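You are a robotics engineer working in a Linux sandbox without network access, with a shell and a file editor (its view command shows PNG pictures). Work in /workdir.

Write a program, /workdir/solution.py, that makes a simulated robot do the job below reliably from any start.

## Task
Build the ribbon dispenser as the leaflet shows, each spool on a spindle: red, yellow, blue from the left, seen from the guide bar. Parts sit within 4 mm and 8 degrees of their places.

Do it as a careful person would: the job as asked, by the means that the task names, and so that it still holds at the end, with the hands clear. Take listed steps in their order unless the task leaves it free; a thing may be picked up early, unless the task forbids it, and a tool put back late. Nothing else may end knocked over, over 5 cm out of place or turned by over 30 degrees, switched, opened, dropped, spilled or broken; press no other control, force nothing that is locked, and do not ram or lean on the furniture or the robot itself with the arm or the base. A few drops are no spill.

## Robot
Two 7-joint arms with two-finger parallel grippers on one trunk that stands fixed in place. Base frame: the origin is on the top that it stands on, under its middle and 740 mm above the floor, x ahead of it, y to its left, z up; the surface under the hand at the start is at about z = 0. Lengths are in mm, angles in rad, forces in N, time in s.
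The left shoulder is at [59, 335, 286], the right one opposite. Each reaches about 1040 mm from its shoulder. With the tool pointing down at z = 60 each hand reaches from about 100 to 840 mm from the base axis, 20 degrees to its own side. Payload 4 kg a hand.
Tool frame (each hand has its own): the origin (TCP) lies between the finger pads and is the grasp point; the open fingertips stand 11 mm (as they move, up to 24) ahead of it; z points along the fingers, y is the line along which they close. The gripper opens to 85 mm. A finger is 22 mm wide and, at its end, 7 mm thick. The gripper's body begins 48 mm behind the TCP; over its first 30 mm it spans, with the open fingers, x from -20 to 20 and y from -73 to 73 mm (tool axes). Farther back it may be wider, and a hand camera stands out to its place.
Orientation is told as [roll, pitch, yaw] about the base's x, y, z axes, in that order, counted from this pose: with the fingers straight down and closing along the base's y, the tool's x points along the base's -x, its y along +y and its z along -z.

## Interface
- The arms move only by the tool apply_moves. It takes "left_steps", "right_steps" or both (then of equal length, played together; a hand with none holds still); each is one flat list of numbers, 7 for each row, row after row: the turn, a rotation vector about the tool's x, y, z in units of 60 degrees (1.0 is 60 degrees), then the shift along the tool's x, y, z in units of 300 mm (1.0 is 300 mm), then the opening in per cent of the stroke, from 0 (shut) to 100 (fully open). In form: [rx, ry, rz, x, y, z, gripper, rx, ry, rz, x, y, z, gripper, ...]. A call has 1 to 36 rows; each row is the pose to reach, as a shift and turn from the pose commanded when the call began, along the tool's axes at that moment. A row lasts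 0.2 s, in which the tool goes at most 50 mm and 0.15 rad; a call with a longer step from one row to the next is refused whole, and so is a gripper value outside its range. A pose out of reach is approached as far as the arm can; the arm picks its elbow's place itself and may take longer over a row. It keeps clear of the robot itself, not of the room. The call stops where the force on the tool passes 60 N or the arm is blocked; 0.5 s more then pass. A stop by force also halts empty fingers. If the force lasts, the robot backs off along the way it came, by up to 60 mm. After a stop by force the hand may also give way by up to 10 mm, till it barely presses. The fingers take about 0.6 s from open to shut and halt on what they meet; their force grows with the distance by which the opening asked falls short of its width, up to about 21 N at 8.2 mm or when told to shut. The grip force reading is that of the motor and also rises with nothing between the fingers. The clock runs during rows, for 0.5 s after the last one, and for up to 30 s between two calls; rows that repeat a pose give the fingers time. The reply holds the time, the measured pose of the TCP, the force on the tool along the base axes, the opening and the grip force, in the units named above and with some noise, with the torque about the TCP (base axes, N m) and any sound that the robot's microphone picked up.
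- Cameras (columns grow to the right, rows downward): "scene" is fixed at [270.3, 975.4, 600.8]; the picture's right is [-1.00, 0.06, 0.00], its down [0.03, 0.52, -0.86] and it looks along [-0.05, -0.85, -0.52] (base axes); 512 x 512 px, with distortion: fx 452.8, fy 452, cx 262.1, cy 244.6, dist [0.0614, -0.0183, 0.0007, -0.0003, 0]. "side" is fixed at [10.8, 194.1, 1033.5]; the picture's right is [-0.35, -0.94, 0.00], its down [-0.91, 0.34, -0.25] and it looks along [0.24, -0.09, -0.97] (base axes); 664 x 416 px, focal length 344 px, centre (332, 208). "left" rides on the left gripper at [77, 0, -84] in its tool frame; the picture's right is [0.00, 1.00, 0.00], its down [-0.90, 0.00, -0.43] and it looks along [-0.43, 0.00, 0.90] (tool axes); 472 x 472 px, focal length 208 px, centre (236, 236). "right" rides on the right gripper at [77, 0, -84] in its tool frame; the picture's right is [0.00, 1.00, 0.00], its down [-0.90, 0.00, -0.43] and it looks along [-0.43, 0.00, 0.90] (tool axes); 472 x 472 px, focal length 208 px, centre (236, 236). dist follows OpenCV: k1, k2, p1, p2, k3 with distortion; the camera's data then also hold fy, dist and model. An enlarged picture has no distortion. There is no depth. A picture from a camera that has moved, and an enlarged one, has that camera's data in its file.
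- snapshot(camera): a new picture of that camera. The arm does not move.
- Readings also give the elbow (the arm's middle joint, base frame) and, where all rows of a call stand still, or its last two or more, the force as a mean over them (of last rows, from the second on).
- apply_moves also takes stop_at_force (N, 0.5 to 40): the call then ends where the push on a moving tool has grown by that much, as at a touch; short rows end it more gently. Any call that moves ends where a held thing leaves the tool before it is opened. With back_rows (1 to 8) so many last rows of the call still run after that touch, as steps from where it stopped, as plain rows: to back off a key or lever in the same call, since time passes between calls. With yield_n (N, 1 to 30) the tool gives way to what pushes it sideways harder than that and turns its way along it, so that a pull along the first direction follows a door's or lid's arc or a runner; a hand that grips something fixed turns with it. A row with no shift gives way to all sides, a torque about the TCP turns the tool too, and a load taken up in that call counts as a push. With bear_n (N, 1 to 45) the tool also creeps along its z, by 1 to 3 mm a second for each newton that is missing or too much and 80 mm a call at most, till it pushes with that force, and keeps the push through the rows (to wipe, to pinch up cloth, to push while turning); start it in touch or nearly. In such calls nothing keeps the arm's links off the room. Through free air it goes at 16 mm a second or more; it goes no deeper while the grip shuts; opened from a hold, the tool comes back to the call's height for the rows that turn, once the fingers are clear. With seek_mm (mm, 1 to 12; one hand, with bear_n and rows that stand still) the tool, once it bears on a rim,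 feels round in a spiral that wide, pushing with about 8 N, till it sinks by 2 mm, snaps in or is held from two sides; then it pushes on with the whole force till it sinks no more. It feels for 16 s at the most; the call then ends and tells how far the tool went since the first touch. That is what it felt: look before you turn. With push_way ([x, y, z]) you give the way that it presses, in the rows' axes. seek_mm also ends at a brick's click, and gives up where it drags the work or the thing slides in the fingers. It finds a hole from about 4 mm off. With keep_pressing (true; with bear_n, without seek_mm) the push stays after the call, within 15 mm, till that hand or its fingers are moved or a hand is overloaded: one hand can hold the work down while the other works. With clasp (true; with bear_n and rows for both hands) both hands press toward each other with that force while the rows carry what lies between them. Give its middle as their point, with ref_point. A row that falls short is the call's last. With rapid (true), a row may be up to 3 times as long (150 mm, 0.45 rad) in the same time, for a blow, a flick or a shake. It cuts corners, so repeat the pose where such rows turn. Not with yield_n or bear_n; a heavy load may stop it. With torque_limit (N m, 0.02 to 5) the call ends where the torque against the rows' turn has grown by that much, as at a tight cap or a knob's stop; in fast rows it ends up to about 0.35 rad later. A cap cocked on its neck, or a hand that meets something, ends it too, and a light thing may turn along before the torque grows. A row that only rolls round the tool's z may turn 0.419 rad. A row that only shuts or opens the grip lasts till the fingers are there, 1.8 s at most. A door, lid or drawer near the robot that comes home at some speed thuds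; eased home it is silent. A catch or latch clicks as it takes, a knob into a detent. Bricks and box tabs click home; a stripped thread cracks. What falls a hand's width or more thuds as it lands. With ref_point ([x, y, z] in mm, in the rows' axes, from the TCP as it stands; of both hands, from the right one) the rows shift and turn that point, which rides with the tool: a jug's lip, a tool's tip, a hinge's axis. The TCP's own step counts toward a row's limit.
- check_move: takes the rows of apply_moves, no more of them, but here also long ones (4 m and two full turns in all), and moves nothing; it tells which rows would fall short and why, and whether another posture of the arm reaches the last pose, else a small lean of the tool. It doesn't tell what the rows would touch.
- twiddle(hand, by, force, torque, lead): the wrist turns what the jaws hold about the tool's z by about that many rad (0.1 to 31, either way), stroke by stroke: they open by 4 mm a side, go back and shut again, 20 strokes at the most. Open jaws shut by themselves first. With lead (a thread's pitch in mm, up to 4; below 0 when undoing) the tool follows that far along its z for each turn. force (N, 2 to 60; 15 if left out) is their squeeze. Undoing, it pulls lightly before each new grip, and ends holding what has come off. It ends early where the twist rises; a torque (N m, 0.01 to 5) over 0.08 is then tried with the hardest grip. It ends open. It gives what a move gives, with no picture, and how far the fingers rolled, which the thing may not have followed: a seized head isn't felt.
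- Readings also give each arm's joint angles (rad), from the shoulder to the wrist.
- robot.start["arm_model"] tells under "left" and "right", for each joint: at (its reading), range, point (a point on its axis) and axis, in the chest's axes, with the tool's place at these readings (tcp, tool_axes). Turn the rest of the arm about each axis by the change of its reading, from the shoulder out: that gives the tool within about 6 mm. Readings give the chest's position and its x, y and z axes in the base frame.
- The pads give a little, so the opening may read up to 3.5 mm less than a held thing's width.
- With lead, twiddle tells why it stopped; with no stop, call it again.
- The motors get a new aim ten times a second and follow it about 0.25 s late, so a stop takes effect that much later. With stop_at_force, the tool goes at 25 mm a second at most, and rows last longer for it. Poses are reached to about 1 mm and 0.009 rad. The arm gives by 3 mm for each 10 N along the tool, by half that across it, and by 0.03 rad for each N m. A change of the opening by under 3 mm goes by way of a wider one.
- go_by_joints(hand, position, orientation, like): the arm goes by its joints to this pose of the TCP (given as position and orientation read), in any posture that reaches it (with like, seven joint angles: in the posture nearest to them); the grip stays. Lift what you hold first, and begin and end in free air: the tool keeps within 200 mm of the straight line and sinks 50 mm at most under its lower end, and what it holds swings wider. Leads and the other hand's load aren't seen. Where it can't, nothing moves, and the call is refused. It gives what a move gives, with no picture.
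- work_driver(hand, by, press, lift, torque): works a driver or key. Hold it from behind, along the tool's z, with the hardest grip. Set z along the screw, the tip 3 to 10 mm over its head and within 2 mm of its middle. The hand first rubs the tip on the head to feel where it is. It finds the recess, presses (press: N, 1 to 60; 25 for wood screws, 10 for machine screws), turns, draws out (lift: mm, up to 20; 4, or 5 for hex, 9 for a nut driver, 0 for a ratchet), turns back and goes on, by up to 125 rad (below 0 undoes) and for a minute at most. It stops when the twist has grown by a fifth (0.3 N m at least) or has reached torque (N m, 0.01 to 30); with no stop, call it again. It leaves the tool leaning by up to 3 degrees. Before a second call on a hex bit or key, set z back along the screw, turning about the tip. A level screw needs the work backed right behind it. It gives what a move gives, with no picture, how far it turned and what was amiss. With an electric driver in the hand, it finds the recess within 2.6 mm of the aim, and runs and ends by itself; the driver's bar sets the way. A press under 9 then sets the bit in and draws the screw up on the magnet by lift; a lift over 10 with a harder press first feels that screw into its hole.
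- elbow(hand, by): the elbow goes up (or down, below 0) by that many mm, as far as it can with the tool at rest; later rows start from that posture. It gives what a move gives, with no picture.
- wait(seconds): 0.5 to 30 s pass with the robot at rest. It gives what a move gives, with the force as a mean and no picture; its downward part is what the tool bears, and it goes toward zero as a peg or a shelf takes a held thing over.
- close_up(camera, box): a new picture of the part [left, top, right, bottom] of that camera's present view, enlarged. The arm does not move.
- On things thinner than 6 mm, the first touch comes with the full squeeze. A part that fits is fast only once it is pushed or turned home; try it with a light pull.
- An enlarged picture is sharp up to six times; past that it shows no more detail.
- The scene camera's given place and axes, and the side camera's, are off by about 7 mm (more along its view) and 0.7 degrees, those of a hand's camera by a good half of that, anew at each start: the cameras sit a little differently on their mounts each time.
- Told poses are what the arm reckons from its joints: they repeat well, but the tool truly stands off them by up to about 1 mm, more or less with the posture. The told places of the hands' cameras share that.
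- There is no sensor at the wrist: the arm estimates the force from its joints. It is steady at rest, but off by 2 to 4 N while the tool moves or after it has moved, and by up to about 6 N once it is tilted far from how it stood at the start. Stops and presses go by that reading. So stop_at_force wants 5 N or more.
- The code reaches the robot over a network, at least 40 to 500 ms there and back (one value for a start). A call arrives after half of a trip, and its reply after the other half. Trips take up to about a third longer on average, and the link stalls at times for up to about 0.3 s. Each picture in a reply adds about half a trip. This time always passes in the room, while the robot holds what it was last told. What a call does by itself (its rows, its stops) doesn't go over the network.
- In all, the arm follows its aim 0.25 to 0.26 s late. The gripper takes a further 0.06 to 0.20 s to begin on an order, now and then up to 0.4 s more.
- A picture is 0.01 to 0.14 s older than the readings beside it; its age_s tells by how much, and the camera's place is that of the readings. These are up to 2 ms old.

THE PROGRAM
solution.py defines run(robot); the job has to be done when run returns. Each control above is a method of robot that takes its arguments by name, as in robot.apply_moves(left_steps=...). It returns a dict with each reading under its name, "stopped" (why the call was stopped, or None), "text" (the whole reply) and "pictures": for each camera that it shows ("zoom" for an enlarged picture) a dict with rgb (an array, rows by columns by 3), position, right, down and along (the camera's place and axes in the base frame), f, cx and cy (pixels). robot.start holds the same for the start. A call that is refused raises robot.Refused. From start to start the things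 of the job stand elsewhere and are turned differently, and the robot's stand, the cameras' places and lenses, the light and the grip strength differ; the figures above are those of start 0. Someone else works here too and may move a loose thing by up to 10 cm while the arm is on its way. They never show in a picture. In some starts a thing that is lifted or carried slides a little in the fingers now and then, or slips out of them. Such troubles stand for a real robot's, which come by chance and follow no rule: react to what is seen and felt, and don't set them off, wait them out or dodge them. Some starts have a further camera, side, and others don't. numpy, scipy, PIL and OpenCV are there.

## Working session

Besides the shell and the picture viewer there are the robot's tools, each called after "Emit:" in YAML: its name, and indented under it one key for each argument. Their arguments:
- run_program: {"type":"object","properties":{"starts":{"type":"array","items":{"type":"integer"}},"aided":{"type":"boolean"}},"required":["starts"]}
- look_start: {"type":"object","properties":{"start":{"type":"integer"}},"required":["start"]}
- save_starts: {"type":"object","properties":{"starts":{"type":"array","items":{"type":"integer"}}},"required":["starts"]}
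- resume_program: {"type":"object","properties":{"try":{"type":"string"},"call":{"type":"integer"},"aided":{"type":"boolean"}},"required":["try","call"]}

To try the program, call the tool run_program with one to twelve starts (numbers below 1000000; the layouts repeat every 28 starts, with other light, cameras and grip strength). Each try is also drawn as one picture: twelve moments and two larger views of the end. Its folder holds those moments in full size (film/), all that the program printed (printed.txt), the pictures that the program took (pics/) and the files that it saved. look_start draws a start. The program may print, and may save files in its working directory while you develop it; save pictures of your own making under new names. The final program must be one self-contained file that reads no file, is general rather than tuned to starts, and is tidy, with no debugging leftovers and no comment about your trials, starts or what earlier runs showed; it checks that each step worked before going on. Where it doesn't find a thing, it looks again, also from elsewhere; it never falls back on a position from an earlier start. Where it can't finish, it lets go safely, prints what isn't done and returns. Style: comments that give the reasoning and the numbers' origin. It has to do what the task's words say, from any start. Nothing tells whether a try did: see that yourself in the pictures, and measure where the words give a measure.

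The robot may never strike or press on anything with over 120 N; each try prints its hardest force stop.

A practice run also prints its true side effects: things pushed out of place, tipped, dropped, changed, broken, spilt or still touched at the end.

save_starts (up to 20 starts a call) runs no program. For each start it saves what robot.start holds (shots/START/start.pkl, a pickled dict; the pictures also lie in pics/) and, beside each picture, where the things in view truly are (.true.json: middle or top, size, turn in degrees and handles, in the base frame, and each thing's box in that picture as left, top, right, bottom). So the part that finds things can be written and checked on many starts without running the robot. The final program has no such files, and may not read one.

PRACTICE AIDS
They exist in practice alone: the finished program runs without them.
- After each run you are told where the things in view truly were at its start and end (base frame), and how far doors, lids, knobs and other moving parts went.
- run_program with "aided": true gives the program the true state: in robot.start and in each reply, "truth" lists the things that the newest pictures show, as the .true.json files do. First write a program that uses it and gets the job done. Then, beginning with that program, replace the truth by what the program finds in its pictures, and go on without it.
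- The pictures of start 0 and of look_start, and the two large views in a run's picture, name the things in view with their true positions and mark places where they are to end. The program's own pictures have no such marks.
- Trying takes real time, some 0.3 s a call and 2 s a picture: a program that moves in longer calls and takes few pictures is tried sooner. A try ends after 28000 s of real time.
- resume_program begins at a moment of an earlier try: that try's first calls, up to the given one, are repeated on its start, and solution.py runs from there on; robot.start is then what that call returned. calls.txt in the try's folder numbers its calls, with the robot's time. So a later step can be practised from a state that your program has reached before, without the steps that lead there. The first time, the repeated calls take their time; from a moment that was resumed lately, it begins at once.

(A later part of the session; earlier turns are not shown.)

```bash
cd /workdir; cat src/05_dev.py src/10_geom.py src/40_arm.py src/50_hand.py
```

```text
import collections
WHY=collections.deque(maxlen=2000); NOTES=[]; FINDS=[]; VERBOSE=[False]
def note(*a):
    import numpy as np
    f=lambda x: np.array2string(np.asarray(x,float),precision=2,suppress_small=True,max_line_width=200) if isinstance(x,(np.ndarray,float,np.floating)) else str(x)
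    line=' '.join(f(x) for x in a)
    try: line='[%d] '%len(_REC[0].log)+line
    except Exception: pass
    NOTES.append(line)
    if VERBOSE[0]: print(line)
def note_find(score,fit): FINDS.append((round(float(score),2),round(float(fit.support),2),fit.count,fit.pose))
import collections
import contextlib
import copy
import functools
import itertools

import cv2
import numpy as np
from scipy.ndimage import gaussian_filter1d, maximum_filter, maximum_filter1d
from scipy.optimize import least_squares, linear_sum_assignment
from scipy.sparse.csgraph import dijkstra
from scipy.spatial import ConvexHull, cKDTree
from scipy.spatial.distance import cdist
from scipy.spatial.transform import Rotation

# ----------------------------------------------------------------------------------------------
# Rigid poses: 4 x 4 matrices, lengths in mm.
# ----------------------------------------------------------------------------------------------

DEG = np.pi / 180
UP = np.array([0.0, 0.0, 1.0])


def frame(rotation=None, origin=(0, 0, 0)):
    pose = np.eye(4)
    if rotation is not None:
        pose[:3, :3] = rotation
    pose[:3, 3] = origin
    return pose


def shift(x=0.0, y=0.0, z=0.0):
    return frame(None, (x, y, z))


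def turn(x=0.0, y=0.0, z=0.0):
    """The pose that turns by this rotation vector."""
    return frame(cv2.Rodrigues(np.array([x, y, z], float))[0])


def inverse(pose):
    return frame(pose[:3, :3].T, -pose[:3, :3].T @ pose[:3, 3])


def apply(pose, points):
    return np.asarray(points, float) @ pose[:3, :3].T + pose[:3, 3]


def rotation_vector(rotation):
    return Rotation.from_matrix(rotation[:3, :3]).as_rotvec()


def nudged(pose, twist):
    """The pose shifted by twist[:3] and turned about its own origin by twist[3:], in outer axes."""
    return frame(turn(*twist[3:])[:3, :3] @ pose[:3, :3], pose[:3, 3] + twist[:3])


def twist_between(start, end):
    """The twist with which nudged() takes start to end."""
    return np.r_[end[:3, 3] - start[:3, 3], rotation_vector(end[:3, :3] @ start[:3, :3].T)]


def apart(a, b):
    """Distance (mm) and angle (rad) between two poses."""
    twist = twist_between(a, b)
    return np.linalg.norm(twist[:3]), np.linalg.norm(twist[3:])


def unit(vector):
    return vector / np.maximum(np.linalg.norm(vector, axis=-1, keepdims=True), 1e-9)


def thinned(points, cell):
    """One point out of each cube of this size."""
    return points[np.unique(np.floor(points / cell), axis=0, return_index=True)[1]]


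def heading(pose):
    return np.arctan2(pose[1, 0], pose[0, 0])


def on_table(x, y, yaw, z=0.0):
    return shift(x, y, z) @ turn(z=yaw)


# ----------------------------------------------------------------------------------------------
# Arms: kinematics from robot.start["arm_model"], and balls round the links for collisions.
# ----------------------------------------------------------------------------------------------

TOOL_DOWN = frame(np.diag([-1.0, 1.0, -1.0]))       # the orientation that reads [0, 0, 0]
SWIVELS = np.array([0, 15, -15, 30, -30, 50, -50]) * DEG    # of the elbow, from straight up


def balls_along(start, end, radius):
    count = int(np.linalg.norm(np.subtract(end, start)) / radius) + 2
    return np.c_[np.linspace(start, end, count), np.full(count, radius)]


# In the tool frame: the hand camera, the box opposite it, the wrist's own sensor, the wrist.
HAND_BALLS = np.vstack([[(84, 0, -95, 22), (58, 0, -108, 12), (-43, 0, -90, 22), (-43, 0, -106, 22)],
                        balls_along((66, -30, -150), (66, 30, -150), 23),
                        balls_along((0, 0, -120), (0, 0, -270), 41)])
# The fingers at any opening, as the other hand has to reckon with them.
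FINGER_BALLS = np.vstack([balls_along((0, -50, -60), (0, 50, -60), 34), balls_along((0, -40, -5), (0, 40, -5), 34)])


def about(axis, angles):
    """Rotation matrices about one axis, or one axis for each angle."""
    return Rotation.from_rotvec(np.asarray(angles)[:, None] * axis).as_matrix()


def zyz_angles(rotations):
    """Angles about z, y, z; of the two solutions, the one with the smaller first angle."""
    first = np.arctan2(rotations[:, 1, 2], rotations[:, 0, 2])
    second = np.arccos(np.clip(rotations[:, 2, 2], -1, 1))
    third = np.arctan2(rotations[:, 2, 1], -rotations[:, 2, 0])
    flip = np.abs(first) > np.pi / 2
    return wrapped(first + flip * np.pi), np.where(flip, -second, second), wrapped(third + flip * np.pi)


def wrapped(angle):
    return (angle + np.pi) % (2 * np.pi) - np.pi


class Arm:
    """With all joints at zero the arm stands upright, its joints about z, y, z, y, z, y, z."""

    def __init__(self, model, chest):
        undo, self.points, self.axes = chest, [], []
        for axis, point, angle in zip(model["axis"], model["point"], model["at"]):
            axis, point = unit(np.array(axis, float)), np.array(point, float)
            self.points.append(apply(undo, point))
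            self.axes.append(undo[:3, :3] @ axis)
            undo = undo @ shift(*point) @ turn(*(-angle * axis)) @ shift(*-point)
        tool_axes = Rotation.from_matrix(np.array(model["tool_axes"]).T).as_matrix()
        self.home = undo @ frame(tool_axes, model["tcp"])
        self.low, self.high = np.array(model["range"]).T
        self.signs = np.sign([axis[2 - k % 2] for k, axis in enumerate(self.axes)])
        x, y = self.points[0][:2]
        self.shoulder, elbow, wrist = (np.array([x, y, self.points[k][2]]) for k in (1, 3, 5))
        self.upper, self.fore = elbow[2] - self.shoulder[2], wrist[2] - elbow[2]
        self.hand = self.home[2, 3] - wrist[2]
        side = np.array([0, 20.0, 0])
        groups = [(1, balls_along((x, y, 30), self.shoulder - 60 * UP, 47)),
                  (1, balls_along(self.shoulder - side, self.shoulder + side, 50)),
                  (3, balls_along(self.shoulder + 70 * UP, elbow - 70 * UP, 50)),
                  (4, balls_along(elbow - side, elbow + side, 51)),
                  (5, balls_along(elbow + 70 * UP, wrist - 55 * UP, 44)),
                  (6, balls_along(wrist - 0.7 * side, wrist + 0.7 * side, 41)),
                  (7, np.c_[apply(self.home, HAND_BALLS[:, :3]), HAND_BALLS[:, 3]])]
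        self.link_of = np.concatenate([np.full(len(balls), link) for link, balls in groups])
        balls = np.vstack([balls for _, balls in groups])
        self.centres, self.radii = balls[:, :3], balls[:, 3]
        self.column = np.vstack([groups[0][1], np.r_[self.shoulder, 70]])      # at any heading

    def links(self, postures):
        """For each posture, how the fixed foot and the seven links have moved from zero."""
        moved = [np.tile(np.eye(4), (len(postures), 1, 1))]
        for axis, point, angles in zip(self.axes, self.points, np.transpose(postures)):
            joint = moved[0].copy()
            joint[:, :3, :3] = about(axis, angles)
            joint[:, :3, 3] = point - joint[:, :3, :3] @ point
            moved.append(moved[-1] @ joint)
        return np.stack(moved, 1)

    def tools(self, postures):
        return self.links(postures)[:, 7] @ self.home

    def balls(self, postures):
        moved = self.links(postures)[:, self.link_of]
        return np.einsum("pbij,bj->pbi", moved[..., :3, :3], self.centres) + moved[..., :3, 3]

    def within(self, posture):
        return bool(np.all((posture > self.low + 0.02) & (posture < self.high - 0.02)))

    def solve(self, poses, swivels):
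        """Postures for the poses, and their least room to a joint's end (below 0: out of reach).

        The closed form takes the joint axes to meet. They miss by some mm, so the wrist's aim is
        corrected by what the first answer falls short.
        """
        y_axis = np.array([0.0, 1.0, 0.0])
        aim = poses[:, :3, 3] - self.hand * poses[:, :3, 2] - self.shoulder
        for _ in range(2):
            span = np.linalg.norm(aim, axis=1)
            cosine = (span ** 2 - self.upper ** 2 - self.fore ** 2) / (2 * self.upper * self.fore)
            bend = np.arccos(np.clip(cosine, -1, 1))
            lift = np.arccos(aim[:, 2] / span) - np.arctan2(self.fore * np.sin(bend),
                                                            self.upper + self.fore * np.cos(bend))
            azimuth = np.arctan2(aim[:, 1], aim[:, 0])
            facing = about(UP, azimuth)
            upper = about(unit(aim), swivels) @ facing @ about(y_axis, lift)
            first, second, third = zyz_angles(facing.transpose(0, 2, 1) @ upper)
            rest = (upper @ about(y_axis, bend)).transpose(0, 2, 1) @ poses[:, :3, :3] @ self.home[:3, :3].T
            postures = np.c_[wrapped(azimuth + first), second, third, bend,
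                             np.transpose(zyz_angles(rest))] * self.signs
            aim = aim + poses[:, :3, 3] - self.tools(postures)[:, :3, 3]
        room = np.minimum(postures - self.low, self.high - postures)
        room[:, 3] = np.minimum(room[:, 3] * 3, bend - 0.3)     # a nearly straight arm tracks badly
        room[:, 6] -= 0.25      # near its end the robot spares this joint by swinging the elbow
        return postures, room.min(1)


# ----------------------------------------------------------------------------------------------
# One hand: its moves, its grip and its camera.
# ----------------------------------------------------------------------------------------------

ROW_SHIFT, ROW_TURN, MOST_ROWS = 45.0, 0.14, 36      # a little under what a row may take
SHARPEST_BOX = 472 / 6                                # an enlargement is sharp up to six times


class Trouble(Exception):
    """A step did not go as planned; the job looks round again and goes on from what it sees."""


class Hopeless(Exception):
    """The job cannot be finished."""


class Hand:
    def __init__(self, robot, side):
        self.robot, self.side, self.other = robot, side, None
        start = robot.start
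        chest = frame(np.transpose(start["chest axes"]), start["chest position"])
        self.arm = Arm(start["arm_model"][side], chest)
        self.read(start)
        self.aim, self.opening = self.pose, min(STROKE, self.width)
        self.mount = inverse(self.pose) @ View(start["pictures"][side]).told
        self.load, self.grasp = None, None      # what it holds, as a Thing in the tool frame, and how
        self.park = self.posture
        self.failures = collections.Counter()       # how often each grasp has come to grief
        self.way_out = []       # poses that lead from between the things to free air, last first

    def read(self, reply):
        side = self.side
        rotation = Rotation.from_euler("xyz", reply[side + "_orientation"]).as_matrix()
        self.pose = frame(rotation, reply[side + "_position"]) @ TOOL_DOWN
        self.posture = np.array(reply[side + "_joint angles"], float)
        self.width = float(reply[side + "_width"])
        self.force = np.array(reply.get(side + "_mean force", reply[side + "_contact_force"]), float)  #dev

    def dropped(self):
        return self.load is not None and self.width < self.grasp.width / 2

    def take_reply(self, reply, aim):
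        """Returns why the move did not end well, or None."""
        self.read(reply)
        why = reply["stopped"]
        if not why and "out of reach" in reply["text"] and apart(self.pose, aim)[0] > 3:
            why = "out of reach"
        self.aim = self.pose if why else aim
        return f"the {self.load.name} has left the fingers" if self.dropped() else why

    def rows_to(self, poses, opening):
        """The flat list that apply_moves takes: steps from the present aim, along the tool's axes."""
        back, rows = inverse(self.aim), []
        for pose in poses:
            step = back @ pose
            rows += [*rotation_vector(step) / (60 * DEG), *step[:3, 3] / 300, 100 * opening / STROKE]
        return [float(number) for number in rows]

    def follow(self, poses, opening=None, **options):
        """Play one row for each pose. Returns why it was stopped, or None."""
        self.opening = self.opening if opening is None else float(np.clip(opening, 0, STROKE))
        for first in range(0, len(poses), MOST_ROWS):
            part = poses[first:first + MOST_ROWS]
            steps = {self.side + "_steps": self.rows_to(part, self.opening)}
            if why := self.take_reply(self.robot.apply_moves(**steps, **options), part[-1]):
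                return why
        return None

    def move(self, goal, step=ROW_SHIFT, opening=None, rest=0, **options):
        """Go straight to the goal, and rest there for so many rows."""
        twist = twist_between(self.aim, goal)
        count = int(max(np.linalg.norm(twist[:3]) / step, np.linalg.norm(twist[3:]) / ROW_TURN)) + 1
        poses = [nudged(self.aim, twist * (k + 1) / count) for k in range(count)]
        return self.follow(poses + [goal] * rest, opening, **options)

    def grip(self, opening):
        return self.follow([self.aim] * 2, opening)

    def swing(self, posture):
        """Go by the joints: rows that turn far let the elbow wander. Returns why it failed, or None."""
        pose = self.arm.tools(posture[None])[0]
        angles = Rotation.from_matrix((pose @ TOOL_DOWN)[:3, :3]).as_euler("xyz")
        try:
            reply = self.robot.go_by_joints(hand=self.side, position=pose[:3, 3].tolist(),
                                            orientation=angles.tolist(), like=posture.tolist())
        except self.robot.Refused as refusal:
            return f"refused: {refusal}"
        return self.take_reply(reply, pose)

    def balls(self, posture=None):
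        posture = self.posture if posture is None else posture
        fingers = apply(self.arm.tools(posture[None])[0], FINGER_BALLS[:, :3])
        return np.vstack([np.c_[self.arm.balls(posture[None])[0], self.arm.radii],
                          np.c_[fingers, FINGER_BALLS[:, 3]]])

    def hanging_posture(self, radius, height, azimuth=0.0, wrist=0.0):
        """The posture with the tool straight down, this far from the column."""
        x, y = self.arm.shoulder[:2] + radius * np.array([np.cos(azimuth), np.sin(azimuth)])
        pose = shift(x, y, height) @ turn(z=azimuth + np.pi) @ TOOL_DOWN
        return np.r_[self.arm.solve(pose[None], np.zeros(1))[0][0, :6], wrist]

    def parked(self):
        return np.abs(self.posture - self.park)[:6].max() < 0.25

    def held(self):
        """The load where it is now: a list of one Thing, or of none."""
        if self.load is None:
            return []
        return [Thing(self.load.name, self.load.shape, self.pose @ self.load.pose)]

    def give_up_load(self):
        """Hand the load back, with its pose in the base frame again."""
        part, self.load = self.load, None
        part.move_to(self.pose @ part.pose)
        return part

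    def view_of(self, picture, blockers=()):
        fingers = Thing("fingers", hand_shape(round(min(self.width, STROKE))), self.pose)
        balls = np.vstack([self.balls()[np.flatnonzero(self.arm.link_of < 7)], self.other.balls()])
        view = View(picture, self.pose @ self.mount, [fingers, MAST, *blockers], balls)
        view.hand, view.tool = self, self.pose
        return view

    def look(self, points=None, at_load=False):
        """A picture: the whole view, or enlarged to what shows these points."""
        blockers = [] if at_load else self.held()
        if points is None:
            return self.view_of(self.robot.snapshot(camera=self.side)["pictures"][self.side], blockers)
        whole = View(self.robot.start["pictures"][self.side], self.pose @ self.mount)
        pixels = np.clip(whole.project(np.array(points)), 0, whole.size)
        low, high = pixels.min(0), pixels.max(0)
        half = np.clip((high - low).max() + 12, SHARPEST_BOX, whole.size.min()) / 2
        middle = np.clip((low + high) / 2, half, whole.size - half)
        box = [round(float(value)) for value in (*(middle - half), *(middle + half))]
        return self.view_of(self.robot.close_up(camera=self.side, box=box)["pictures"]["zoom"], blockers)

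    def calibrate(self, views, thing, reach):
        """Find how the camera truly sits on the hand, from its pictures of one thing on the table.

        With the right mount, pictures from all sides agree on where the thing is; now they may
        differ by `reach` mm. The thing's pose is corrected too. If too few pictures show it well,
        nothing changes.
        """
        sightings = []
        for view in views:
            view.camera = view.tool @ self.mount
            fit = fit_edges(thing.shape, thing.pose, [view], (reach, reach, reach, 0.04, 0.04, 0.08),
                            search=slide_twists(reach, reach / 230))
            fit = fit_edges(thing.shape, fit.pose, [view], (8, 8, 8, 0.04, 0.04, 0.04))
            if fit.support > 0.78:
                wander = np.diag([0.2, 0.2, 0.2, 0.001, 0.001, 0.001]) ** 2     # of the arm's own reading
                weights = np.linalg.cholesky(np.linalg.inv(fit.variance + wander)).T
                sightings.append((view.tool, inverse(view.camera) @ fit.pose, weights))
        if len(sightings) < 3:
            note("calibrate FAILED", self.side)
            return

        def unpack(numbers):
            return (self.mount @ nudged(np.eye(4), numbers[:6]),
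                    on_table(*numbers[6:]))

        def misfit(numbers):
            mount, pose = unpack(numbers)
            return np.concatenate([numbers[:6] / (5, 5, 7, 0.008, 0.008, 0.008)] + [    # the stated play
                weights @ twist_between(pose, tool @ mount @ seen) for tool, seen, weights in sightings])

        guess = np.r_[np.zeros(6), thing.pose[:2, 3], heading(thing.pose)]
        solved = least_squares(misfit, guess, loss="soft_l1", x_scale="jac")
        note("calibrate", self.side, len(sightings), solved.x[:3], solved.x[3:6] * 1e3, np.abs(solved.fun).max())
        self.mount, thing.pose = unpack(solved.x)
```

```bash
cd /workdir; cat src/20_shapes.py
```

```text
# ----------------------------------------------------------------------------------------------
# The things. Sizes were measured on enlarged pictures of the parts. Every part's x axis runs
# along the dispenser, y from the guide bar to the back and z up, so that in the finished
# dispenser all parts have the axes of the base.
# ----------------------------------------------------------------------------------------------

SLOT_X = (-72.0, -24.0, 24.0, 72.0)     # slots are 14.5 x 84.5 for cheeks of 14 x 84
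SLOT_FLOOR, BASE_TOP = 10.0, 22.0
BAY_X = {"red": -48.0, "yellow": 0.0, "blue": 48.0}     # left to right, seen from the bar (-y)
AXLE_Y, AXLE_Z = 12.0, 68.0             # a spindle lying on the floors of the cheeks' pockets
BORE_PLAY = 0.5                         # a spool's bore is 13 wide, a spindle 12
BAR_Y, BAR_Z = -31.0, 52.0              # the bar's middle, on the floors of the front notches
SPOOL_SEATS, SPOOL_SEAT_Z = (-88.0, 0.0, 88.0), 38.0
SPINDLE_SEATS, SPINDLE_SEAT_Z = (-45.0, 0.0, 45.0), 20.0


def box_corners(low, high):
    return np.array(list(itertools.product(*zip(low, high))), float)


class Shape:
    """Convex solids (what hides and collides) and edges (what shows in a picture)."""

    def __init__(self, colour=None):
        self.colour, self.core = colour, self       # the core is the part of it that has this colour
        self.pieces, self.tints, self.solids, self.corners = [], [], [], np.zeros((0, 3))
        self.lines, self.rings, self.drums = [], [], []

    def solid(self, corners, tint=None):
        corners = np.array(corners, float)
        self.pieces.append(corners)
        self.tints.append(tint or self.colour)
        self.solids.append(np.unique(ConvexHull(corners).equations.round(5), axis=0))
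        self.corners = np.vstack([self.corners, corners])

    def path(self, points, closed=True):
        points = np.array(points, float)
        self.lines += list(zip(points, np.roll(points, -1, 0)))[:None if closed else -1]

    def block(self, low, high):
        self.solid(box_corners(low, high))

    def box(self, low, high):
        self.block(low, high)
        pairs = itertools.combinations(box_corners(low, high), 2)
        self.lines += [(a, b) for a, b in pairs if (a != b).sum() == 1]

    def slab(self, x0, x1, profile, tint=None):
        self.solid([(x, y, z) for x in (x0, x1) for y, z in profile], tint)

    def drum(self, radius, x0, x1, outline=True, tint=None):
        angle = np.arange(20) * np.pi / 10
        self.slab(x0, x1, radius * np.c_[np.cos(angle), np.sin(angle)], tint)
        if outline:
            self.drums.append((radius, x0, x1))

    def joined(self, others):
        """This shape with the solids and straight edges of others, as (shape, pose), added."""
        whole = Shape(self.colour)
        whole.core = self.core
        for shape, pose in [(self, np.eye(4)), *others]:
            for corners, tint in zip(shape.pieces, shape.tints):
                whole.solid(apply(pose, corners), tint)
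            whole.lines += [tuple(apply(pose, line)) for line in shape.lines]
        return whole

    def middle(self):
        return (self.corners.min(0) + self.corners.max(0)) / 2

    def middle_of(self, pose):
        return pose @ shift(*self.middle)

    def radius(self):
        return np.linalg.norm(self.corners - self.middle, axis=1).max()

    def filling(self):
        """Points spread evenly through the inside, its outer skin included."""
        low, high = self.corners.min(0) + 0.3, self.corners.max(0) - 0.3
        step = max(3.0, self.radius / 12)
        axes = [np.linspace(a, b, int((b - a) / step) + 2) for a, b in zip(low, high)]
        points = np.stack(np.meshgrid(*axes), -1).reshape(-1, 3)
        return points[self.distance(points) < 0]

    def sparse_filling(self):
        return np.vstack([thinned(self.filling, 8), thinned(self.corners, 8)])

    def distance(self, points, most=np.inf):
        """Signed distance, up to `most`; beside a corner it comes out too small, which is the safe side."""
        result = np.full(points.shape[:-1], float(most))
        near = np.all(np.abs(points - self.middle) < self.corners.max(0) - self.middle + most, axis=-1)
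        if near.any():
            close = points[near].T
            result[near] = np.min([(s[:, :3] @ close + s[:, 3:]).max(0) for s in self.solids], axis=0)
        return result

    def hides(self, points, eye, inset=0.3):
        """Which of the points a solid hides from the eye. The inset spares the shape's own skin."""
        hidden = np.zeros(len(points), bool)
        for planes in self.solids:
            rate = (eye - points) @ planes[:, :3].T
            rate[np.abs(rate) < 1e-9] = 1e-9
            cross = -(points @ planes[:, :3].T + planes[:, 3] + inset) / rate
            hidden |= np.where(rate < 0, cross, 0).max(1) < np.where(rate > 0, cross, 1).min(1)
        return hidden

    def edge_points(self, eye, step):
        """Points and directions along the edges and, for this eye, the outlines of round parts."""
        lines = list(self.lines)
        for radius, x0, x1 in self.drums:
            toward = np.arctan2(eye[2], eye[1])
            half = np.arccos(min(1.0, radius / (np.hypot(eye[1], eye[2]) + 1e-9)))
            for angle in (toward - half, toward + half):
                y, z = radius * np.cos(angle), radius * np.sin(angle)
                lines.append((np.array([x0, y, z]), np.array([x1, y, z])))
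        starts, ends = np.array(lines).transpose(1, 0, 2)
        counts = np.maximum(1, np.linalg.norm(ends - starts, axis=1) / step).astype(int)
        which = np.repeat(np.arange(len(lines)), counts)
        share = np.concatenate([np.arange(1, n + 1) / (n + 1) for n in counts])
        points = [starts[which] + (ends - starts)[which] * share[:, None]]
        along = [unit(ends - starts)[which]]
        for radius, x in self.rings:
            angle = np.linspace(0, 2 * np.pi, max(8, int(2 * np.pi * radius / step)), endpoint=False)
            points.append(np.c_[0 * angle + x, radius * np.cos(angle), radius * np.sin(angle)])
            along.append(np.c_[0 * angle, -np.sin(angle), np.cos(angle)])
        return np.vstack(points), np.vstack(along)


def base_shape():
    shape = Shape("walnut")
    for z, side in itertools.product((0, BASE_TOP), (-1, 1)):   # the rounded corners are left out
        shape.path([(-89, side * 56, z), (89, side * 56, z)], False)
        shape.path([(side * 96, -49, z), (side * 96, 49, z)], False)
    for x, z in itertools.product(SLOT_X, (SLOT_FLOOR, BASE_TOP)):
        shape.path([(x + a * 7.25, b * 42.25, z) for a, b in ((-1, -1), (1, -1), (1, 1), (-1, 1))])
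    shape.block((-96, -56, 0), (96, 56, SLOT_FLOOR))
    shape.block((-96, -56, 0), (96, -42.25, BASE_TOP))
    shape.block((-96, 42.25, 0), (96, 56, BASE_TOP))
    for x0, x1 in zip(np.r_[-96, np.add(SLOT_X, 7.25)], np.r_[np.add(SLOT_X, -7.25), 96]):
        shape.block((x0, -56, 0), (x1, 56, BASE_TOP))
    return shape


def cheek_shape():
    """Origin under the middle of the foot. A 3.2 mm rib parts the two spindle pockets."""
    shape = Shape("white")
    back = [(42, 0), (42, 60), (32, 74)]
    pocket = [(21.4, 74), (18.4, 68), (18.4, 52), (5.6, 52), (5.6, 68), (2.6, 74)]
    slope = [(-8, 74), (-21, 46)]
    notch = [(-25.1, 46), (-26.6, 43.5), (-26.6, 32), (-35.4, 32), (-35.4, 43.5), (-36.9, 46)]
    front = [(-42, 46), (-42, 0)]
    for y, z in back + slope + notch + front:
        shape.path([(-7, y, z), (7, y, z)], False)
    for side in (-1, 1):
        shape.path([(side * 7, y, z) for y, z in back + pocket + slope + notch + front])
        shape.path([(side * 1.6, y, z) for y, z in pocket])
        for y, z in pocket:
            shape.path([(side * 1.6, y, z), (side * 7, y, z)], False)
    shape.block((-7, -42, 0), (7, 42, 32))
    shape.block((-7, -18, 0), (7, 42, 52))
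    shape.block((-1.6, -8, 0), (1.6, 32, 74))
    shape.slab(-7, 7, [(-35.4, 0)] + notch[4:] + front)
    shape.slab(-7, 7, [(-26.6, 0), (0, 0), (0, 46)] + notch[:2])
    shape.slab(-7, 7, [(-21, 0), (5.6, 0)] + pocket[4:] + slope)
    shape.slab(-7, 7, [(18.4, 0)] + back + pocket[:2])
    return shape


def spool_shape(colour):
    shape = Shape(colour)
    shape.drum(26.5, -12.5, 12.5)
    for side in (-1, 1):
        shape.drum(28, side * 12.5, side * 15, tint="white")
        shape.rings += [(28, side * 12.5), (26.5, side * 12.5)]
        shape.rings += [(radius, side * 15) for radius in (28, 23, 11, 6.75)]
    return shape


def spindle_shape():
    shape = Shape("steel")
    shape.drum(6, -20, 20)
    shape.drum(4.5, -21.5, 21.5, outline=False)
    shape.rings += [(6, -20), (6, 20), (4.5, -21.5), (4.5, 21.5)]
    return shape


def bar_shape():
    shape = Shape("brass")
    shape.box((-80.4, -3.8, -9.9), (80.4, 3.8, 9.9))
    shape.box((-87, -8.8, -9.9), (-80.4, 8.8, 9.9))
    shape.box((80.4, -8.8, -9.9), (87, 8.8, 9.9))
    return shape


def rest_shape(half_size, seats, rail_y, top):
    """A board with two 5 mm rails across it for each seat; x is along the seated part's axis."""
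    shape = Shape("beech")
    x, y, z = half_size
    shape.box((-x, -y, 0), (x, y, z))
    for seat, side in itertools.product(seats, (-1, 1)):
        shape.box((-x, seat + side * rail_y - 2.5, z), (x, seat + side * rail_y + 2.5, top))
    return shape


def leaflet_shape():
    """The leaning board, facing -y, with the wedge that its prop fills."""
    shape = Shape("print")
    shape.path([(-210, -96, 4), (210, -96, 4), (210, 69, 265), (-210, 69, 265)])
    shape.slab(-210, 210, [(-96, 0), (-96, 4), (69, 265), (72, 263), (97, 0)])
    return shape


def mast_shape():
    """The trunk's mast between the arms, in the base frame: foot, bracket and leaning pole."""
    shape = Shape()
    angle = np.arange(12) * np.pi / 6
    ring = np.c_[np.cos(angle), np.sin(angle), 0 * angle]
    shape.solid(np.vstack([48 * ring, 48 * ring + 55 * UP, 36 * ring + 88 * UP]))
    shape.block((-140, -24, 80), (73, 24, 114))
    shape.solid(np.vstack([24 * ring + (-17, 0, 95), 24 * ring + (-190, 0, 1000)]))
    return shape


BASE, CHEEK, SPINDLE, BAR = base_shape(), cheek_shape(), spindle_shape(), bar_shape()
SPOOLS = {colour: spool_shape(colour) for colour in BAY_X}
SPOOL_REST = rest_shape((35, 120, 10), SPOOL_SEATS, 20.5, 15)
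SPINDLE_REST = rest_shape((13, 65, 14), SPINDLE_SEATS, 9.5, 19)
LEAFLET = leaflet_shape()
ROUND = (SPINDLE, *SPOOLS.values())
CARRIERS = (BASE, SPOOL_REST, SPINDLE_REST)


def resting(shape, **rotation):
    """The shape after this turn, on the table, with its middle over the origin."""
    pose = turn(**rotation) @ shift(*-shape.middle)
    return shift(z=-apply(pose, shape.corners)[:, 2].min()) @ pose


# How a part can rest on the bare table. The first is the way it is wanted; from each of the
# others one pick and place, with the hand leaning, leads to an earlier one.
STANCES = {
    CHEEK: [np.eye(4), *(resting(CHEEK, **{axis: side * np.pi / 2}) for axis in "xy" for side in (-1, 1))],
    BAR: [resting(BAR), resting(BAR, y=np.pi / 2), resting(BAR, x=np.pi / 2)],
    **{shape: [resting(shape), resting(shape, y=np.pi / 2)] for shape in ROUND},
}


def levelled(pose):
    """A round part's pose, rolled about its axis until its z points up as far as it can."""
    return pose @ turn(x=np.arctan2(-pose[2, 1], pose[2, 2]))


def looks_alike(shape, pose, other, tolerance):
    """Whether the shape fills the same space at both poses, to this many mm."""
    return shape.distance(apply(inverse(other) @ pose, shape.corners)).max() < tolerance


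class Thing:
    def __init__(self, name, shape, pose):
        self.name, self.shape, self.pose = name, shape, pose
        self.riders = []        # things that lie on it or in it

    def family(self):
        return [self, *(thing for rider in self.riders for thing in rider.family())]

    def move_to(self, pose):
        for rider in self.riders:
            rider.move_to(pose @ inverse(self.pose) @ rider.pose)
        self.pose = pose

    @property
    def middle(self):
        return apply(self.pose, self.shape.middle)

    def bounds(self, spare=0.0):
        """The corners of a box round it."""
        corners = self.shape.corners
        return apply(self.pose, box_corners(corners.min(0) - spare, corners.max(0) + spare))

    def distance(self, points, most=np.inf):
        return self.shape.distance(apply(inverse(self.pose), points), most)

    def hides(self, points, eye, inset=0.3):
        back = inverse(self.pose)
        return self.shape.hides(apply(back, points), apply(back, eye), inset)


MAST = Thing("mast", mast_shape(), np.eye(4))


# ----------------------------------------------------------------------------------------------
# The hand, in its tool frame, measured on pictures taken by the other hand.
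# ----------------------------------------------------------------------------------------------

STROKE = 85.0
PAD_HALF_WIDTH = 11.0


def tip_ahead(width):
    """How far the fingertips stand ahead of the TCP: they swing on 57 mm links."""
    return 11.0 + np.sqrt(57.0 ** 2 - (width / 2 - 5.0) ** 2) - np.sqrt(57.0 ** 2 - 37.5 ** 2)


@functools.lru_cache(maxsize=None)
def hand_shape(width):
    """The fingers at this opening and the palm. The camera and the wrist are balls of the arm."""
    shape = Shape()
    gap, tip = width / 2, tip_ahead(width)
    elbow = 68.5 + 5.5 * np.sin(width / STROKE * 2.2)       # the outer link's upper joint
    for side in (-1, 1):
        def link(half, profile):
            shape.slab(-half, half, [(side * y, z) for y, z in profile])
        link(PAD_HALF_WIDTH, itertools.product((gap, gap + 7), (tip, tip - 38)))
        link(8, [(gap + 7, tip - 6), (gap + 12, tip - 6), (gap + 14, tip - 11),
                 (gap + 14, tip - 40), (gap + 7, tip - 40)])
        link(15, [(gap + 1, tip - 38), (gap + 14, tip - 37), (gap + 28, tip - 41),
                  (gap + 36, tip - 46), (gap + 30, tip - 57), (gap + 1, tip - 50)])
        link(15, [(gap + 36, tip - 46), (gap + 22, tip - 54), (elbow - 14, -88),
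                  (elbow, -80), (elbow, -66)])
        link(19.5, [(gap + 1, tip - 52), (gap + 14, tip - 52), (19, -88), (6, -82)])
    shape.slab(-19.5, 19.5, [(-18, -48), (18, -48), (40, -72), (40, -100), (-40, -100), (-40, -72)])
    return shape


@functools.lru_cache(maxsize=None)
def hand_points(width):
    """Points on the hand: close together on the fingers' ends, sparse farther back."""
    gap, tip = width / 2, tip_ahead(width)
    points = [hand_shape(width).corners, hand_shape(width).filling]
    for side in (-1, 1):
        for half, y0, y1, lowest in ((PAD_HALF_WIDTH, 0, 7, 0), (8, 7, 14, 9)):
            grid = np.meshgrid(np.linspace(-half, half, 6), side * (gap + np.linspace(y0, y1, 3)),
                               tip - np.linspace(lowest, 38, 10))
            points.append(np.stack(grid, -1).reshape(-1, 3))
    return np.vstack(points)



@functools.lru_cache(maxsize=None)
def sparse_hand_points(width):
    return thinned(hand_points(width), 14)
```

```bash
cd /workdir; cat src/30_view.py src/35_find.py
```

```text
# ----------------------------------------------------------------------------------------------
# Pictures, and fitting a shape's edges to them.
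# ----------------------------------------------------------------------------------------------


class View:
    """A picture with its camera. `blockers` are the robot's own parts that may stand in it."""

    def __init__(self, picture, camera=None, blockers=(), balls=np.zeros((0, 4))):
        self.rgb = np.ascontiguousarray(picture["rgb"])
        self.size = np.array(self.rgb.shape[1::-1])
        self.f = float(picture["f"])
        self.centre = np.array([picture["cx"], picture["cy"]], float) - 0.5
        axes = np.transpose([picture["right"], picture["down"], picture["along"]])
        self.told = frame(Rotation.from_matrix(axes).as_matrix(), picture["position"])
        self.camera = self.told if camera is None else camera
        self.blockers, self.balls = list(blockers), balls

    @property
    def eye(self):
        return self.camera[:3, 3]

    def depth(self, points):
        return (points - self.eye) @ self.camera[:3, 2]

    def scale(self, point):
        """Pixels for a mm at this point."""
        return self.f / max(self.depth(point), 30.0)

    def project(self, points):
        local = (points - self.eye) @ self.camera[:3, :3]
        return local[..., :2] / np.maximum(local[..., 2:], 1e-3) * self.f + self.centre

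    def contains(self, pixels, margin=3):
        return ((pixels >= margin) & (pixels <= self.size - 1 - margin)).all(-1)

    def cover(self, things, spare, counts=lambda tint: True):
        """Mask of the pixels that the things cover, grown by `spare` pixels."""
        mask = np.zeros(self.rgb.shape[:2], np.uint8)
        for thing in things:
            for corners in itertools.compress(thing.shape.pieces, map(counts, thing.shape.tints)):
                corners = apply(thing.pose, corners)
                corners = corners[self.depth(corners) > 5]
                if len(corners) > 2:
                    pixels = np.clip(self.project(corners), -2e4, 2e4).round().astype(np.int32)
                    cv2.fillConvexPoly(mask, cv2.convexHull(pixels), 1)
        return cv2.dilate(mask, np.ones((2 * spare + 1,) * 2, np.uint8)) > 0

    def blocked(self):
        """Mask of the pixels that the robot covers, with 1.5 mm to spare round the fingers."""
        mask = self.cover(self.blockers, int(self.f / 120 * 1.5)).astype(np.uint8)
        for ball in self.balls:
            away = np.linalg.norm(ball[:3] - self.eye)
            if self.depth(ball[:3]) > ball[3]:
                axis = (ball[:3] - self.eye) / away
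                u = unit(np.cross(axis, self.camera[:3, 0] + 0.1))
                angle = np.arange(12)[:, None] * np.pi / 6
                rim = ball[:3] + 1.12 * ball[3] * (np.cos(angle) * u + np.sin(angle) * np.cross(axis, u))
                cv2.fillConvexPoly(mask, np.clip(self.project(rim), -2e4, 2e4).astype(np.int32), 1)
        return mask > 0

    def open_at(self, points):
        """Pixels of the points, and which of them are in the picture and clear of the robot."""
        pixels = self.project(points)
        seen = self.contains(pixels)
        column, row = np.moveaxis(pixels[seen].round().astype(int), -1, 0)
        seen[seen] = ~self.blocked[row, column]
        return pixels, seen

    def smooth(self):
        """A root evens out the contrast between dark wood and bright plastic."""
        return cv2.GaussianBlur(np.sqrt(self.rgb.astype(np.float32) + 12) * 20, (0, 0), 0.8)

    def grain(self):
        """The slope that the picture's grain alone gives."""
        return float(np.median(np.linalg.norm(np.diff(self.smooth[::4], axis=1), axis=2)))


def lookup(image, pixels):
    """The image's values at fractional pixels of any array shape."""
    flat = pixels.reshape(-1, 2).astype(np.float32)
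    padded = np.resize(flat, (len(flat) // 1024 + 1, 1024, 2))
    values = cv2.remap(image, padded, None, cv2.INTER_LINEAR, borderMode=cv2.BORDER_REPLICATE)
    return values.reshape(-1, *image.shape[2:])[:len(flat)].reshape(pixels.shape[:-1] + image.shape[2:])


class Traces:
    """A shape's visible edge points in one view, with the picture's slope across each of them."""

    STEP = 0.5      # pixels between the samples across an edge

    def __init__(self, view, shape, pose, others, reach, spacing=4.0):
        middle = apply(pose, shape.middle)
        scale = view.scale(middle)
        eye = apply(inverse(pose), view.eye)
        local, along = shape.edge_points(eye, max(spacing / scale, shape.radius / 60))
        points = apply(pose, local)
        pixels, keep = view.open_at(points)
        tangent = view.project(apply(pose, local + 0.1 * along)) - pixels
        keep &= np.linalg.norm(tangent, axis=1) > 0.025 * scale     # not seen end-on
        keep[keep] = ~shape.hides(local[keep], eye)
        for other in others:
            if keep.any():
                keep[keep] = ~other.hides(points[keep], view.eye)
        self.view, self.local, self.pixels = view, local[keep], pixels[keep]
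        tangent = unit(tangent[keep])
        self.normal = tangent[:, ::-1] * (1, -1)
        self.offsets = np.arange(-np.ceil(reach) - 1, np.ceil(reach) + 1.1, self.STEP)
        across = self.pixels[:, None] + self.offsets[:, None] * self.normal[:, None]
        profile = sum(lookup(view.smooth, across + k * tangent[:, None]) for k in (-1.5, 0, 1.5)) / 3
        self.slope = np.linalg.norm(profile[:, 2:] - profile[:, :-2], axis=2)
        self.offsets = self.offsets[1:-1]
        self.faint = 0.7 + 1.3 * view.grain
        # Two edges within 3 pixels blur into one line that lies on neither.
        self.lone = np.ones(len(self.local), bool)
        a, b = cKDTree(self.pixels).query_pairs(spacing, output_type="ndarray").T
        gap = np.abs(((self.pixels[a] - self.pixels[b]) * self.normal[a]).sum(1))
        crowded = (gap > 0.6) & (gap < 3)
        self.lone[a[crowded]] = self.lone[b[crowded]] = False

    def rates(self, pose):
        """Pixels across the edge for each unit of the six parts of a twist of the pose."""
        view, points = self.view, apply(pose, self.local)
        ray = (view.project(points) - view.centre) / view.f
        pull = np.c_[self.normal, -(self.normal * ray).sum(1)] * (view.f / view.depth(points))[:, None]
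        pull = pull @ view.camera[:3, :3].T
        return np.c_[pull, np.cross(points - pose[:3, 3], pull)]

    def moved(self, pose):
        """How far across its edge each point lies at another pose, in pixels."""
        return ((self.view.project(apply(pose, self.local)) - self.pixels) * self.normal).sum(1)

    def peaks(self):
        """Where the slope peaks, to a fraction of a pixel, and how clearly (0 to 1)."""
        left, mid, right = self.slope[:, :-2], self.slope[:, 1:-1], self.slope[:, 2:]
        is_peak = (mid >= left) & (mid > right) & (mid > self.faint)
        # A sharpened picture has faint echoes beside each strong edge.
        is_peak &= mid > 0.3 * maximum_filter1d(mid, 13, axis=1)
        place = self.offsets[1:-1] + self.STEP / 2 * (left - right) / np.minimum(left - 2 * mid + right, -1e-6)
        return place, is_peak * np.minimum(mid / (4 * self.faint), 1.0)

    def misses(self, pose, tolerance):
        """For each point the way to the likeliest edge in the picture, and that edge's weight."""
        place, clarity = self.peaks
        miss = place - self.moved(pose)[:, None]
        weight = clarity * np.maximum(1 - (miss / tolerance) ** 2, 0) ** 2
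        rows, best = np.arange(len(miss)), weight.argmax(1)
        return miss[rows, best], weight[rows, best]


Fit = collections.namedtuple("Fit", "pose support count variance")


def best_nudge(traces, pose, freedom, steps=9):
    """Try a grid over the twists (rows of `freedom`); the one that lays most points on edges wins."""
    grid = np.array(list(itertools.product(np.linspace(-1, 1, steps), repeat=len(freedom))))
    twists, score = grid @ freedom, -0.02 * (grid ** 2).sum(1)
    count = sum(len(trace.local) for trace in traces)
    for trace in traces:
        rates = trace.rates(pose)
        blur = np.abs(rates @ freedom.T).mean() / (steps - 1) / trace.STEP
        _, clarity = trace.peaks
        near = gaussian_filter1d(clarity, 1.5 + blur, axis=1) * (1.5 + blur) * 2.5
        index = ((twists @ rates.T - trace.offsets[1]) / trace.STEP).round().astype(int)
        index = np.clip(index, 0, near.shape[1] - 1)
        score += np.minimum(near, 1)[np.arange(len(rates)), index].sum(1) / count
    return nudged(pose, twists[score.argmax()])


def fit_edges(shape, pose, views, doubt, others=(), search=None):
    """Fit the pose to the pictures' edges.

    doubt: how far the pose may be off, as the standard deviations of the six parts of a twist, or
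    as six twists in rows. search: up to four twists over which a grid is tried first.
    The fit's support is the share of the visible edge points that lie on an edge in the pictures,
    its variance the covariance of the twist by which it may still be off.
    """
    doubt = np.diag(doubt) if np.ndim(doubt) == 1 else doubt
    stiffness = np.linalg.inv(doubt.T @ doubt)
    start = pose

    def traces_at(reach_mm, least_pixels, spacing=4.0):
        middle = apply(pose, shape.middle)
        found = [Traces(view, shape, pose, others, reach_mm * view.scale(middle) + least_pixels, spacing)
                 for view in views if view.depth(middle) > 40]
        return [trace for trace in found if len(trace.local) > 3]

    if search is not None:
        for share in (1.0, 0.35):
            freedom = np.array(search) * share
            reach = np.linalg.norm(freedom[:, :3].sum(0)) + shape.radius * np.linalg.norm(freedom[:, 3:])
            traces = traces_at(reach, 3, 6.0)
            if traces:
                pose = best_nudge(traces, pose, freedom, 11 if len(freedom) < 4 else 7)
    for tolerance_mm, least_pixels in ((1.2, 2.5), (0.5, 2.0), (0.1, 1.5)):
        traces = traces_at(tolerance_mm, least_pixels + 1)
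        if not traces:
            return Fit(start, 0.0, 0, doubt.T @ doubt)
        for _ in range(4):
            # A line's points share their errors, so each counts as if it were off by a pixel.
            normal, pull = stiffness.copy(), stiffness @ twist_between(pose, start)
            for trace in traces:
                tolerance = tolerance_mm * trace.view.scale(pose[:3, 3]) + least_pixels
                miss, weight = trace.misses(pose, tolerance)
                weight = weight * np.where(trace.lone, 1.0, 0.15)
                rates = trace.rates(pose)
                normal += rates.T @ (rates * weight[:, None])
                pull += rates.T @ (weight * miss)
            pose = nudged(pose, np.linalg.solve(normal, pull))
    on_edge = np.concatenate([trace.misses(pose, 2.0)[1] > 0.15 for trace in traces])
    return Fit(pose, on_edge.mean(), len(on_edge), np.linalg.inv(normal))


# ----------------------------------------------------------------------------------------------
# Finding things: sort the pixels by colour, let all pictures vote on which places in space hold
# that colour, slide the shape over the votes, and let its edges confirm the best places.
# ----------------------------------------------------------------------------------------------

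# Warmth (log red over blue) and greenness, counted from the table's colour in the same picture,
# which takes the camera's colour cast out. Paler tones are what blur makes of a narrow ribbon.
HUES = [("table", 0.0, 0.0), ("white", 0.27, -0.01), ("walnut", 0.57, -0.09), ("beech", 0.58, 0.0),
        ("brass", 0.85, 0.11), ("yellow", 1.1, 0.22), ("red", 1.1, -0.47), ("red", 0.8, -0.3),
        ("blue", -0.4, -0.01)]
ALIKE = {"brass": ("brass", "yellow", "beech"), "yellow": ("yellow", "brass"), "steel": ("white",),
         "print": [name for name, _, _ in HUES[1:]]}
CELL = 4.0
LEAST_MERIT = 0.9       # of votes (1.5 at best) and edges (1 at best) together


@functools.lru_cache(maxsize=32)
def hue_names(view):
    """For each pixel of a whole view, the name of the nearest of the HUES."""
    blurred = cv2.GaussianBlur(view.rgb.astype(np.float32), (0, 0), 0.7)
    red, green, blue = np.log(blurred + 4).transpose(2, 0, 1)
    warmth, greenness = red - blue - 0.2 * green, green - (red + blue) / 2      # shade is bluer
    # The table is the coldest of the large surfaces.
    table = ~view.blocked & (warmth < np.percentile(warmth[~view.blocked], 12) + 0.06)
    warmth, greenness = warmth - np.median(warmth[table]), greenness - np.median(greenness[table])
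    nearest = np.argmin([(warmth - w) ** 2 + (3 * (greenness - g)) ** 2 for _, w, g in HUES], axis=0)
    return np.array([name for name, _, _ in HUES])[nearest]


def hues_of(tint):
    return set(ALIKE.get(tint, [tint]))


def votes(view, wanted, known):
    """Two pictures: each pixel's vote for or against the wanted hues, and the weight of its voice.

    A known thing may stand before what is sought, so its pixels speak only softly against it,
    and not at all where they have the same colour.
    """
    names = hue_names(view)
    like, table = np.isin(names, list(wanted)), names == "table"
    covered = view.cover(known, 1) & ~table
    voice = np.where(covered & ~like, 0.2, 1.0) * ~view.blocked
    voice[view.cover(known, 2, lambda tint: hues_of(tint) & wanted) & ~table] = 0
    voice[[0, -1]] = voice[:, [0, -1]] = 0
    return np.dstack([voice * (1.0 * like - (table | (covered & ~like))), voice]).astype(np.float32)


class Poll:
    """What the pictures think of points in space: from -1 (empty) to 1 (of the colour)."""

    def __init__(self, views, colour, known):
        self.ballots = [(view, votes(view, hues_of(colour), known)) for view in views]

    def __call__(self, points):
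        # A near view, which shows more detail, has the louder voice.
        tally = sum(lookup(ballot, view.project(points)) * np.minimum(
            view.f / np.linalg.norm(points - view.eye, axis=-1, keepdims=True), 1.0) ** 2
            for view, ballot in self.ballots)
        return (tally[..., 0] / (tally[..., 1] + 0.05)).astype(np.float32)


def layers(shape, stance):
    """Heights at which a shape that rests in this stance is compared with the votes."""
    heights = apply(stance, shape.corners)[:, 2]
    low, high = heights.min(), min(heights.max(), 130.0)
    count = 2 if high - low < 25 else 4
    return low + (high - low) * (np.arange(count) + 0.5) / count


def stencil(shape, stance, height, cell):
    """The shape's cut at this height counts for, a halo round the cut counts against."""
    reach = int(shape.radius * 1.1 / cell) + 5
    steps = np.arange(-reach, reach + 1) * cell
    points = np.stack(np.meshgrid(steps, steps, [height]), -1)[:, :, 0]
    distance = shape.distance(apply(inverse(stance), points))
    inside, halo = distance < 0.5, (distance > 1.5 * cell) & (distance < 3.6 * cell)
    return (inside / max(inside.sum(), 1) - 0.5 * halo / halo.sum()).astype(np.float32)


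def likely_poses(shape, stance, poll, area):
    """(score, pose) for the best places and headings of the shape in this stance; 1.5 is perfect."""
    cell = CELL * (2.5 if shape is LEAFLET else 1)
    xs, ys = (np.arange(low, high, cell) for low, high in zip(*area))
    headings = np.arange(0, 360, 360 / np.clip(round(shape.radius / cell / 2) * 8, 24, 72))
    scores = np.zeros((len(headings), len(ys), len(xs)), np.float32)
    heights = layers(shape, stance)
    for height in heights:
        opinion = poll(np.stack(np.meshgrid(xs, ys, [height]), -1)[:, :, 0])
        pattern = stencil(shape, stance, height, cell)
        middle = (len(pattern) // 2,) * 2
        for score, degrees in zip(scores, headings):
            turned = cv2.warpAffine(pattern, cv2.getRotationMatrix2D(middle, -degrees, 1), pattern.shape)
            score += cv2.filter2D(opinion, -1, turned, borderType=cv2.BORDER_CONSTANT) / len(heights)
    peaks = np.argwhere((scores == maximum_filter(scores, (5, 7, 7), mode="wrap")) & (scores > 0.3))
    found = [(scores[k, j, i], on_table(xs[i], ys[j], headings[k] * DEG) @ stance) for k, j, i in peaks]
    found = sorted(found, key=lambda entry: -entry[0])[:6]
    if shape is LEAFLET:        # it faces the robot; the votes hardly tell how far back it stands
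        found = [entry for entry in found if entry[1][:2, 1] @ entry[1][:2, 3] > 0][:2]
        return [(score, pose @ shift(y=back) @ turn(z=yaw)) for score, pose in found
                for back in (0, 20, 40, 60) for yaw in (-0.04, 0.04)]
    if found and shape in SPOOLS.values():      # a blob of ribbon hardly tells which way it faces
        score, pose = found[0]
        return found[:2] + [(score, pose @ turn(*stance[2, :3] * k * np.pi / 8)) for k in range(1, 8)]
    return found


def slide_twists(reach, angle):
    """Twists along the table and about the vertical, for the grid search of fit_edges."""
    return [(reach, 0, 0, 0, 0, 0), (0, reach, 0, 0, 0, 0), (0, 0, 0, 0, 0, angle)]


def find(shape, stances, views, known, area, seeds=()):
    """Fits of the shape in the area (two corners) or at the seeds, the likeliest first."""
    poll = Poll(views, shape.colour, known)
    likely = [entry for stance in stances for entry in likely_poses(shape.core, stance, poll, area)]
    likely += [(poll(apply(pose, shape.core.filling)).mean() + 0.3, pose) for pose in seeds]
    reach, found = 7.0 + shape.radius / 20, []
    for score, pose in likely:
        fit = fit_edges(shape, pose, views, (reach, reach, 0.5, 0.005, 0.005, 0.15), known,
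                        slide_twists(reach, min(0.25, 1.3 * reach / shape.radius)))
        # The support of a few edge points says little.
        found.append((score + fit.support * fit.count / (fit.count + shape.radius / 3), fit))
        note_find(score, fit)
    return [fit for merit, fit in sorted(found, key=lambda entry: -entry[0]) if merit > LEAST_MERIT]


def sum_within(row_sums, pixels):
    """For each set of pixels, the picture's sum over their convex outline, by Green's theorem."""
    angle = np.arange(16) * np.pi / 8
    rim = np.take_along_axis(pixels, (pixels @ [np.cos(angle), np.sin(angle)]).argmax(1)[..., None], 1)
    sides = np.roll(rim, -1, 1) - rim
    samples = rim[:, :, None] + sides[:, :, None] * np.linspace(0.06, 0.94, 8)[:, None]
    return (lookup(row_sums, samples).mean(2) * sides[..., 1]).sum(1)


def leaning_poses(shape, point, views, known, count=60, brood=30):
    """Poses near the point, turned anyhow, whose outlines cover most of the shape's colours.

    The best of many random poses are improved side by side, in ever smaller random steps.
    """
    hues = set().union(*map(hues_of, shape.tints))
    row_sums = [np.cumsum(votes(view, hues, known)[..., 0], axis=1) for view in views]
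    outline = shape.pieces[0] if shape is BAR else shape.corners[ConvexHull(shape.corners).vertices]
    random = np.random.default_rng(len(known) + round(abs(point[0]) * 100))

    def rated(rotations, middles):
        corners = (outline - shape.middle) @ rotations.transpose(0, 2, 1)
        middles[:, 2] = np.maximum(middles[:, 2], -corners[..., 2].min(1))      # not through the table
        return sum(sum_within(sums, view.project(corners + middles[:, None]))
                   for view, sums in zip(views, row_sums))

    size = 2 * count * brood
    rotations = Rotation.from_quat(random.normal(size=(size, 4))).as_matrix()
    middles = np.c_[random.normal(point[:2], 10, (size, 2)), random.uniform(0, 100, size)]
    best = np.argsort(-rated(rotations, middles))[:count]
    for spread in np.geomspace(1, 0.1, 12):
        steps = random.normal(size=(count * brood, 6)) * (5, 5, 12, 0.25, 0.25, 0.25) * spread
        steps[::brood] = 0
        parents = np.repeat(best, brood)
        rotations = Rotation.from_rotvec(steps[:, 3:]).as_matrix() @ rotations[parents]
        middles = middles[parents] + steps[:, :3]
        scores = rated(rotations, middles)
        best = scores.reshape(count, brood).argmax(1) + np.arange(count) * brood
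    poses = []
    for index in best[np.argsort(-scores[best])]:
        pose = frame(rotations[index], middles[index]) @ shift(*-shape.middle)
        if not any(looks_alike(shape, pose, other, 3) for other in poses):
            poses.append(pose)
    return poses[:20]
```

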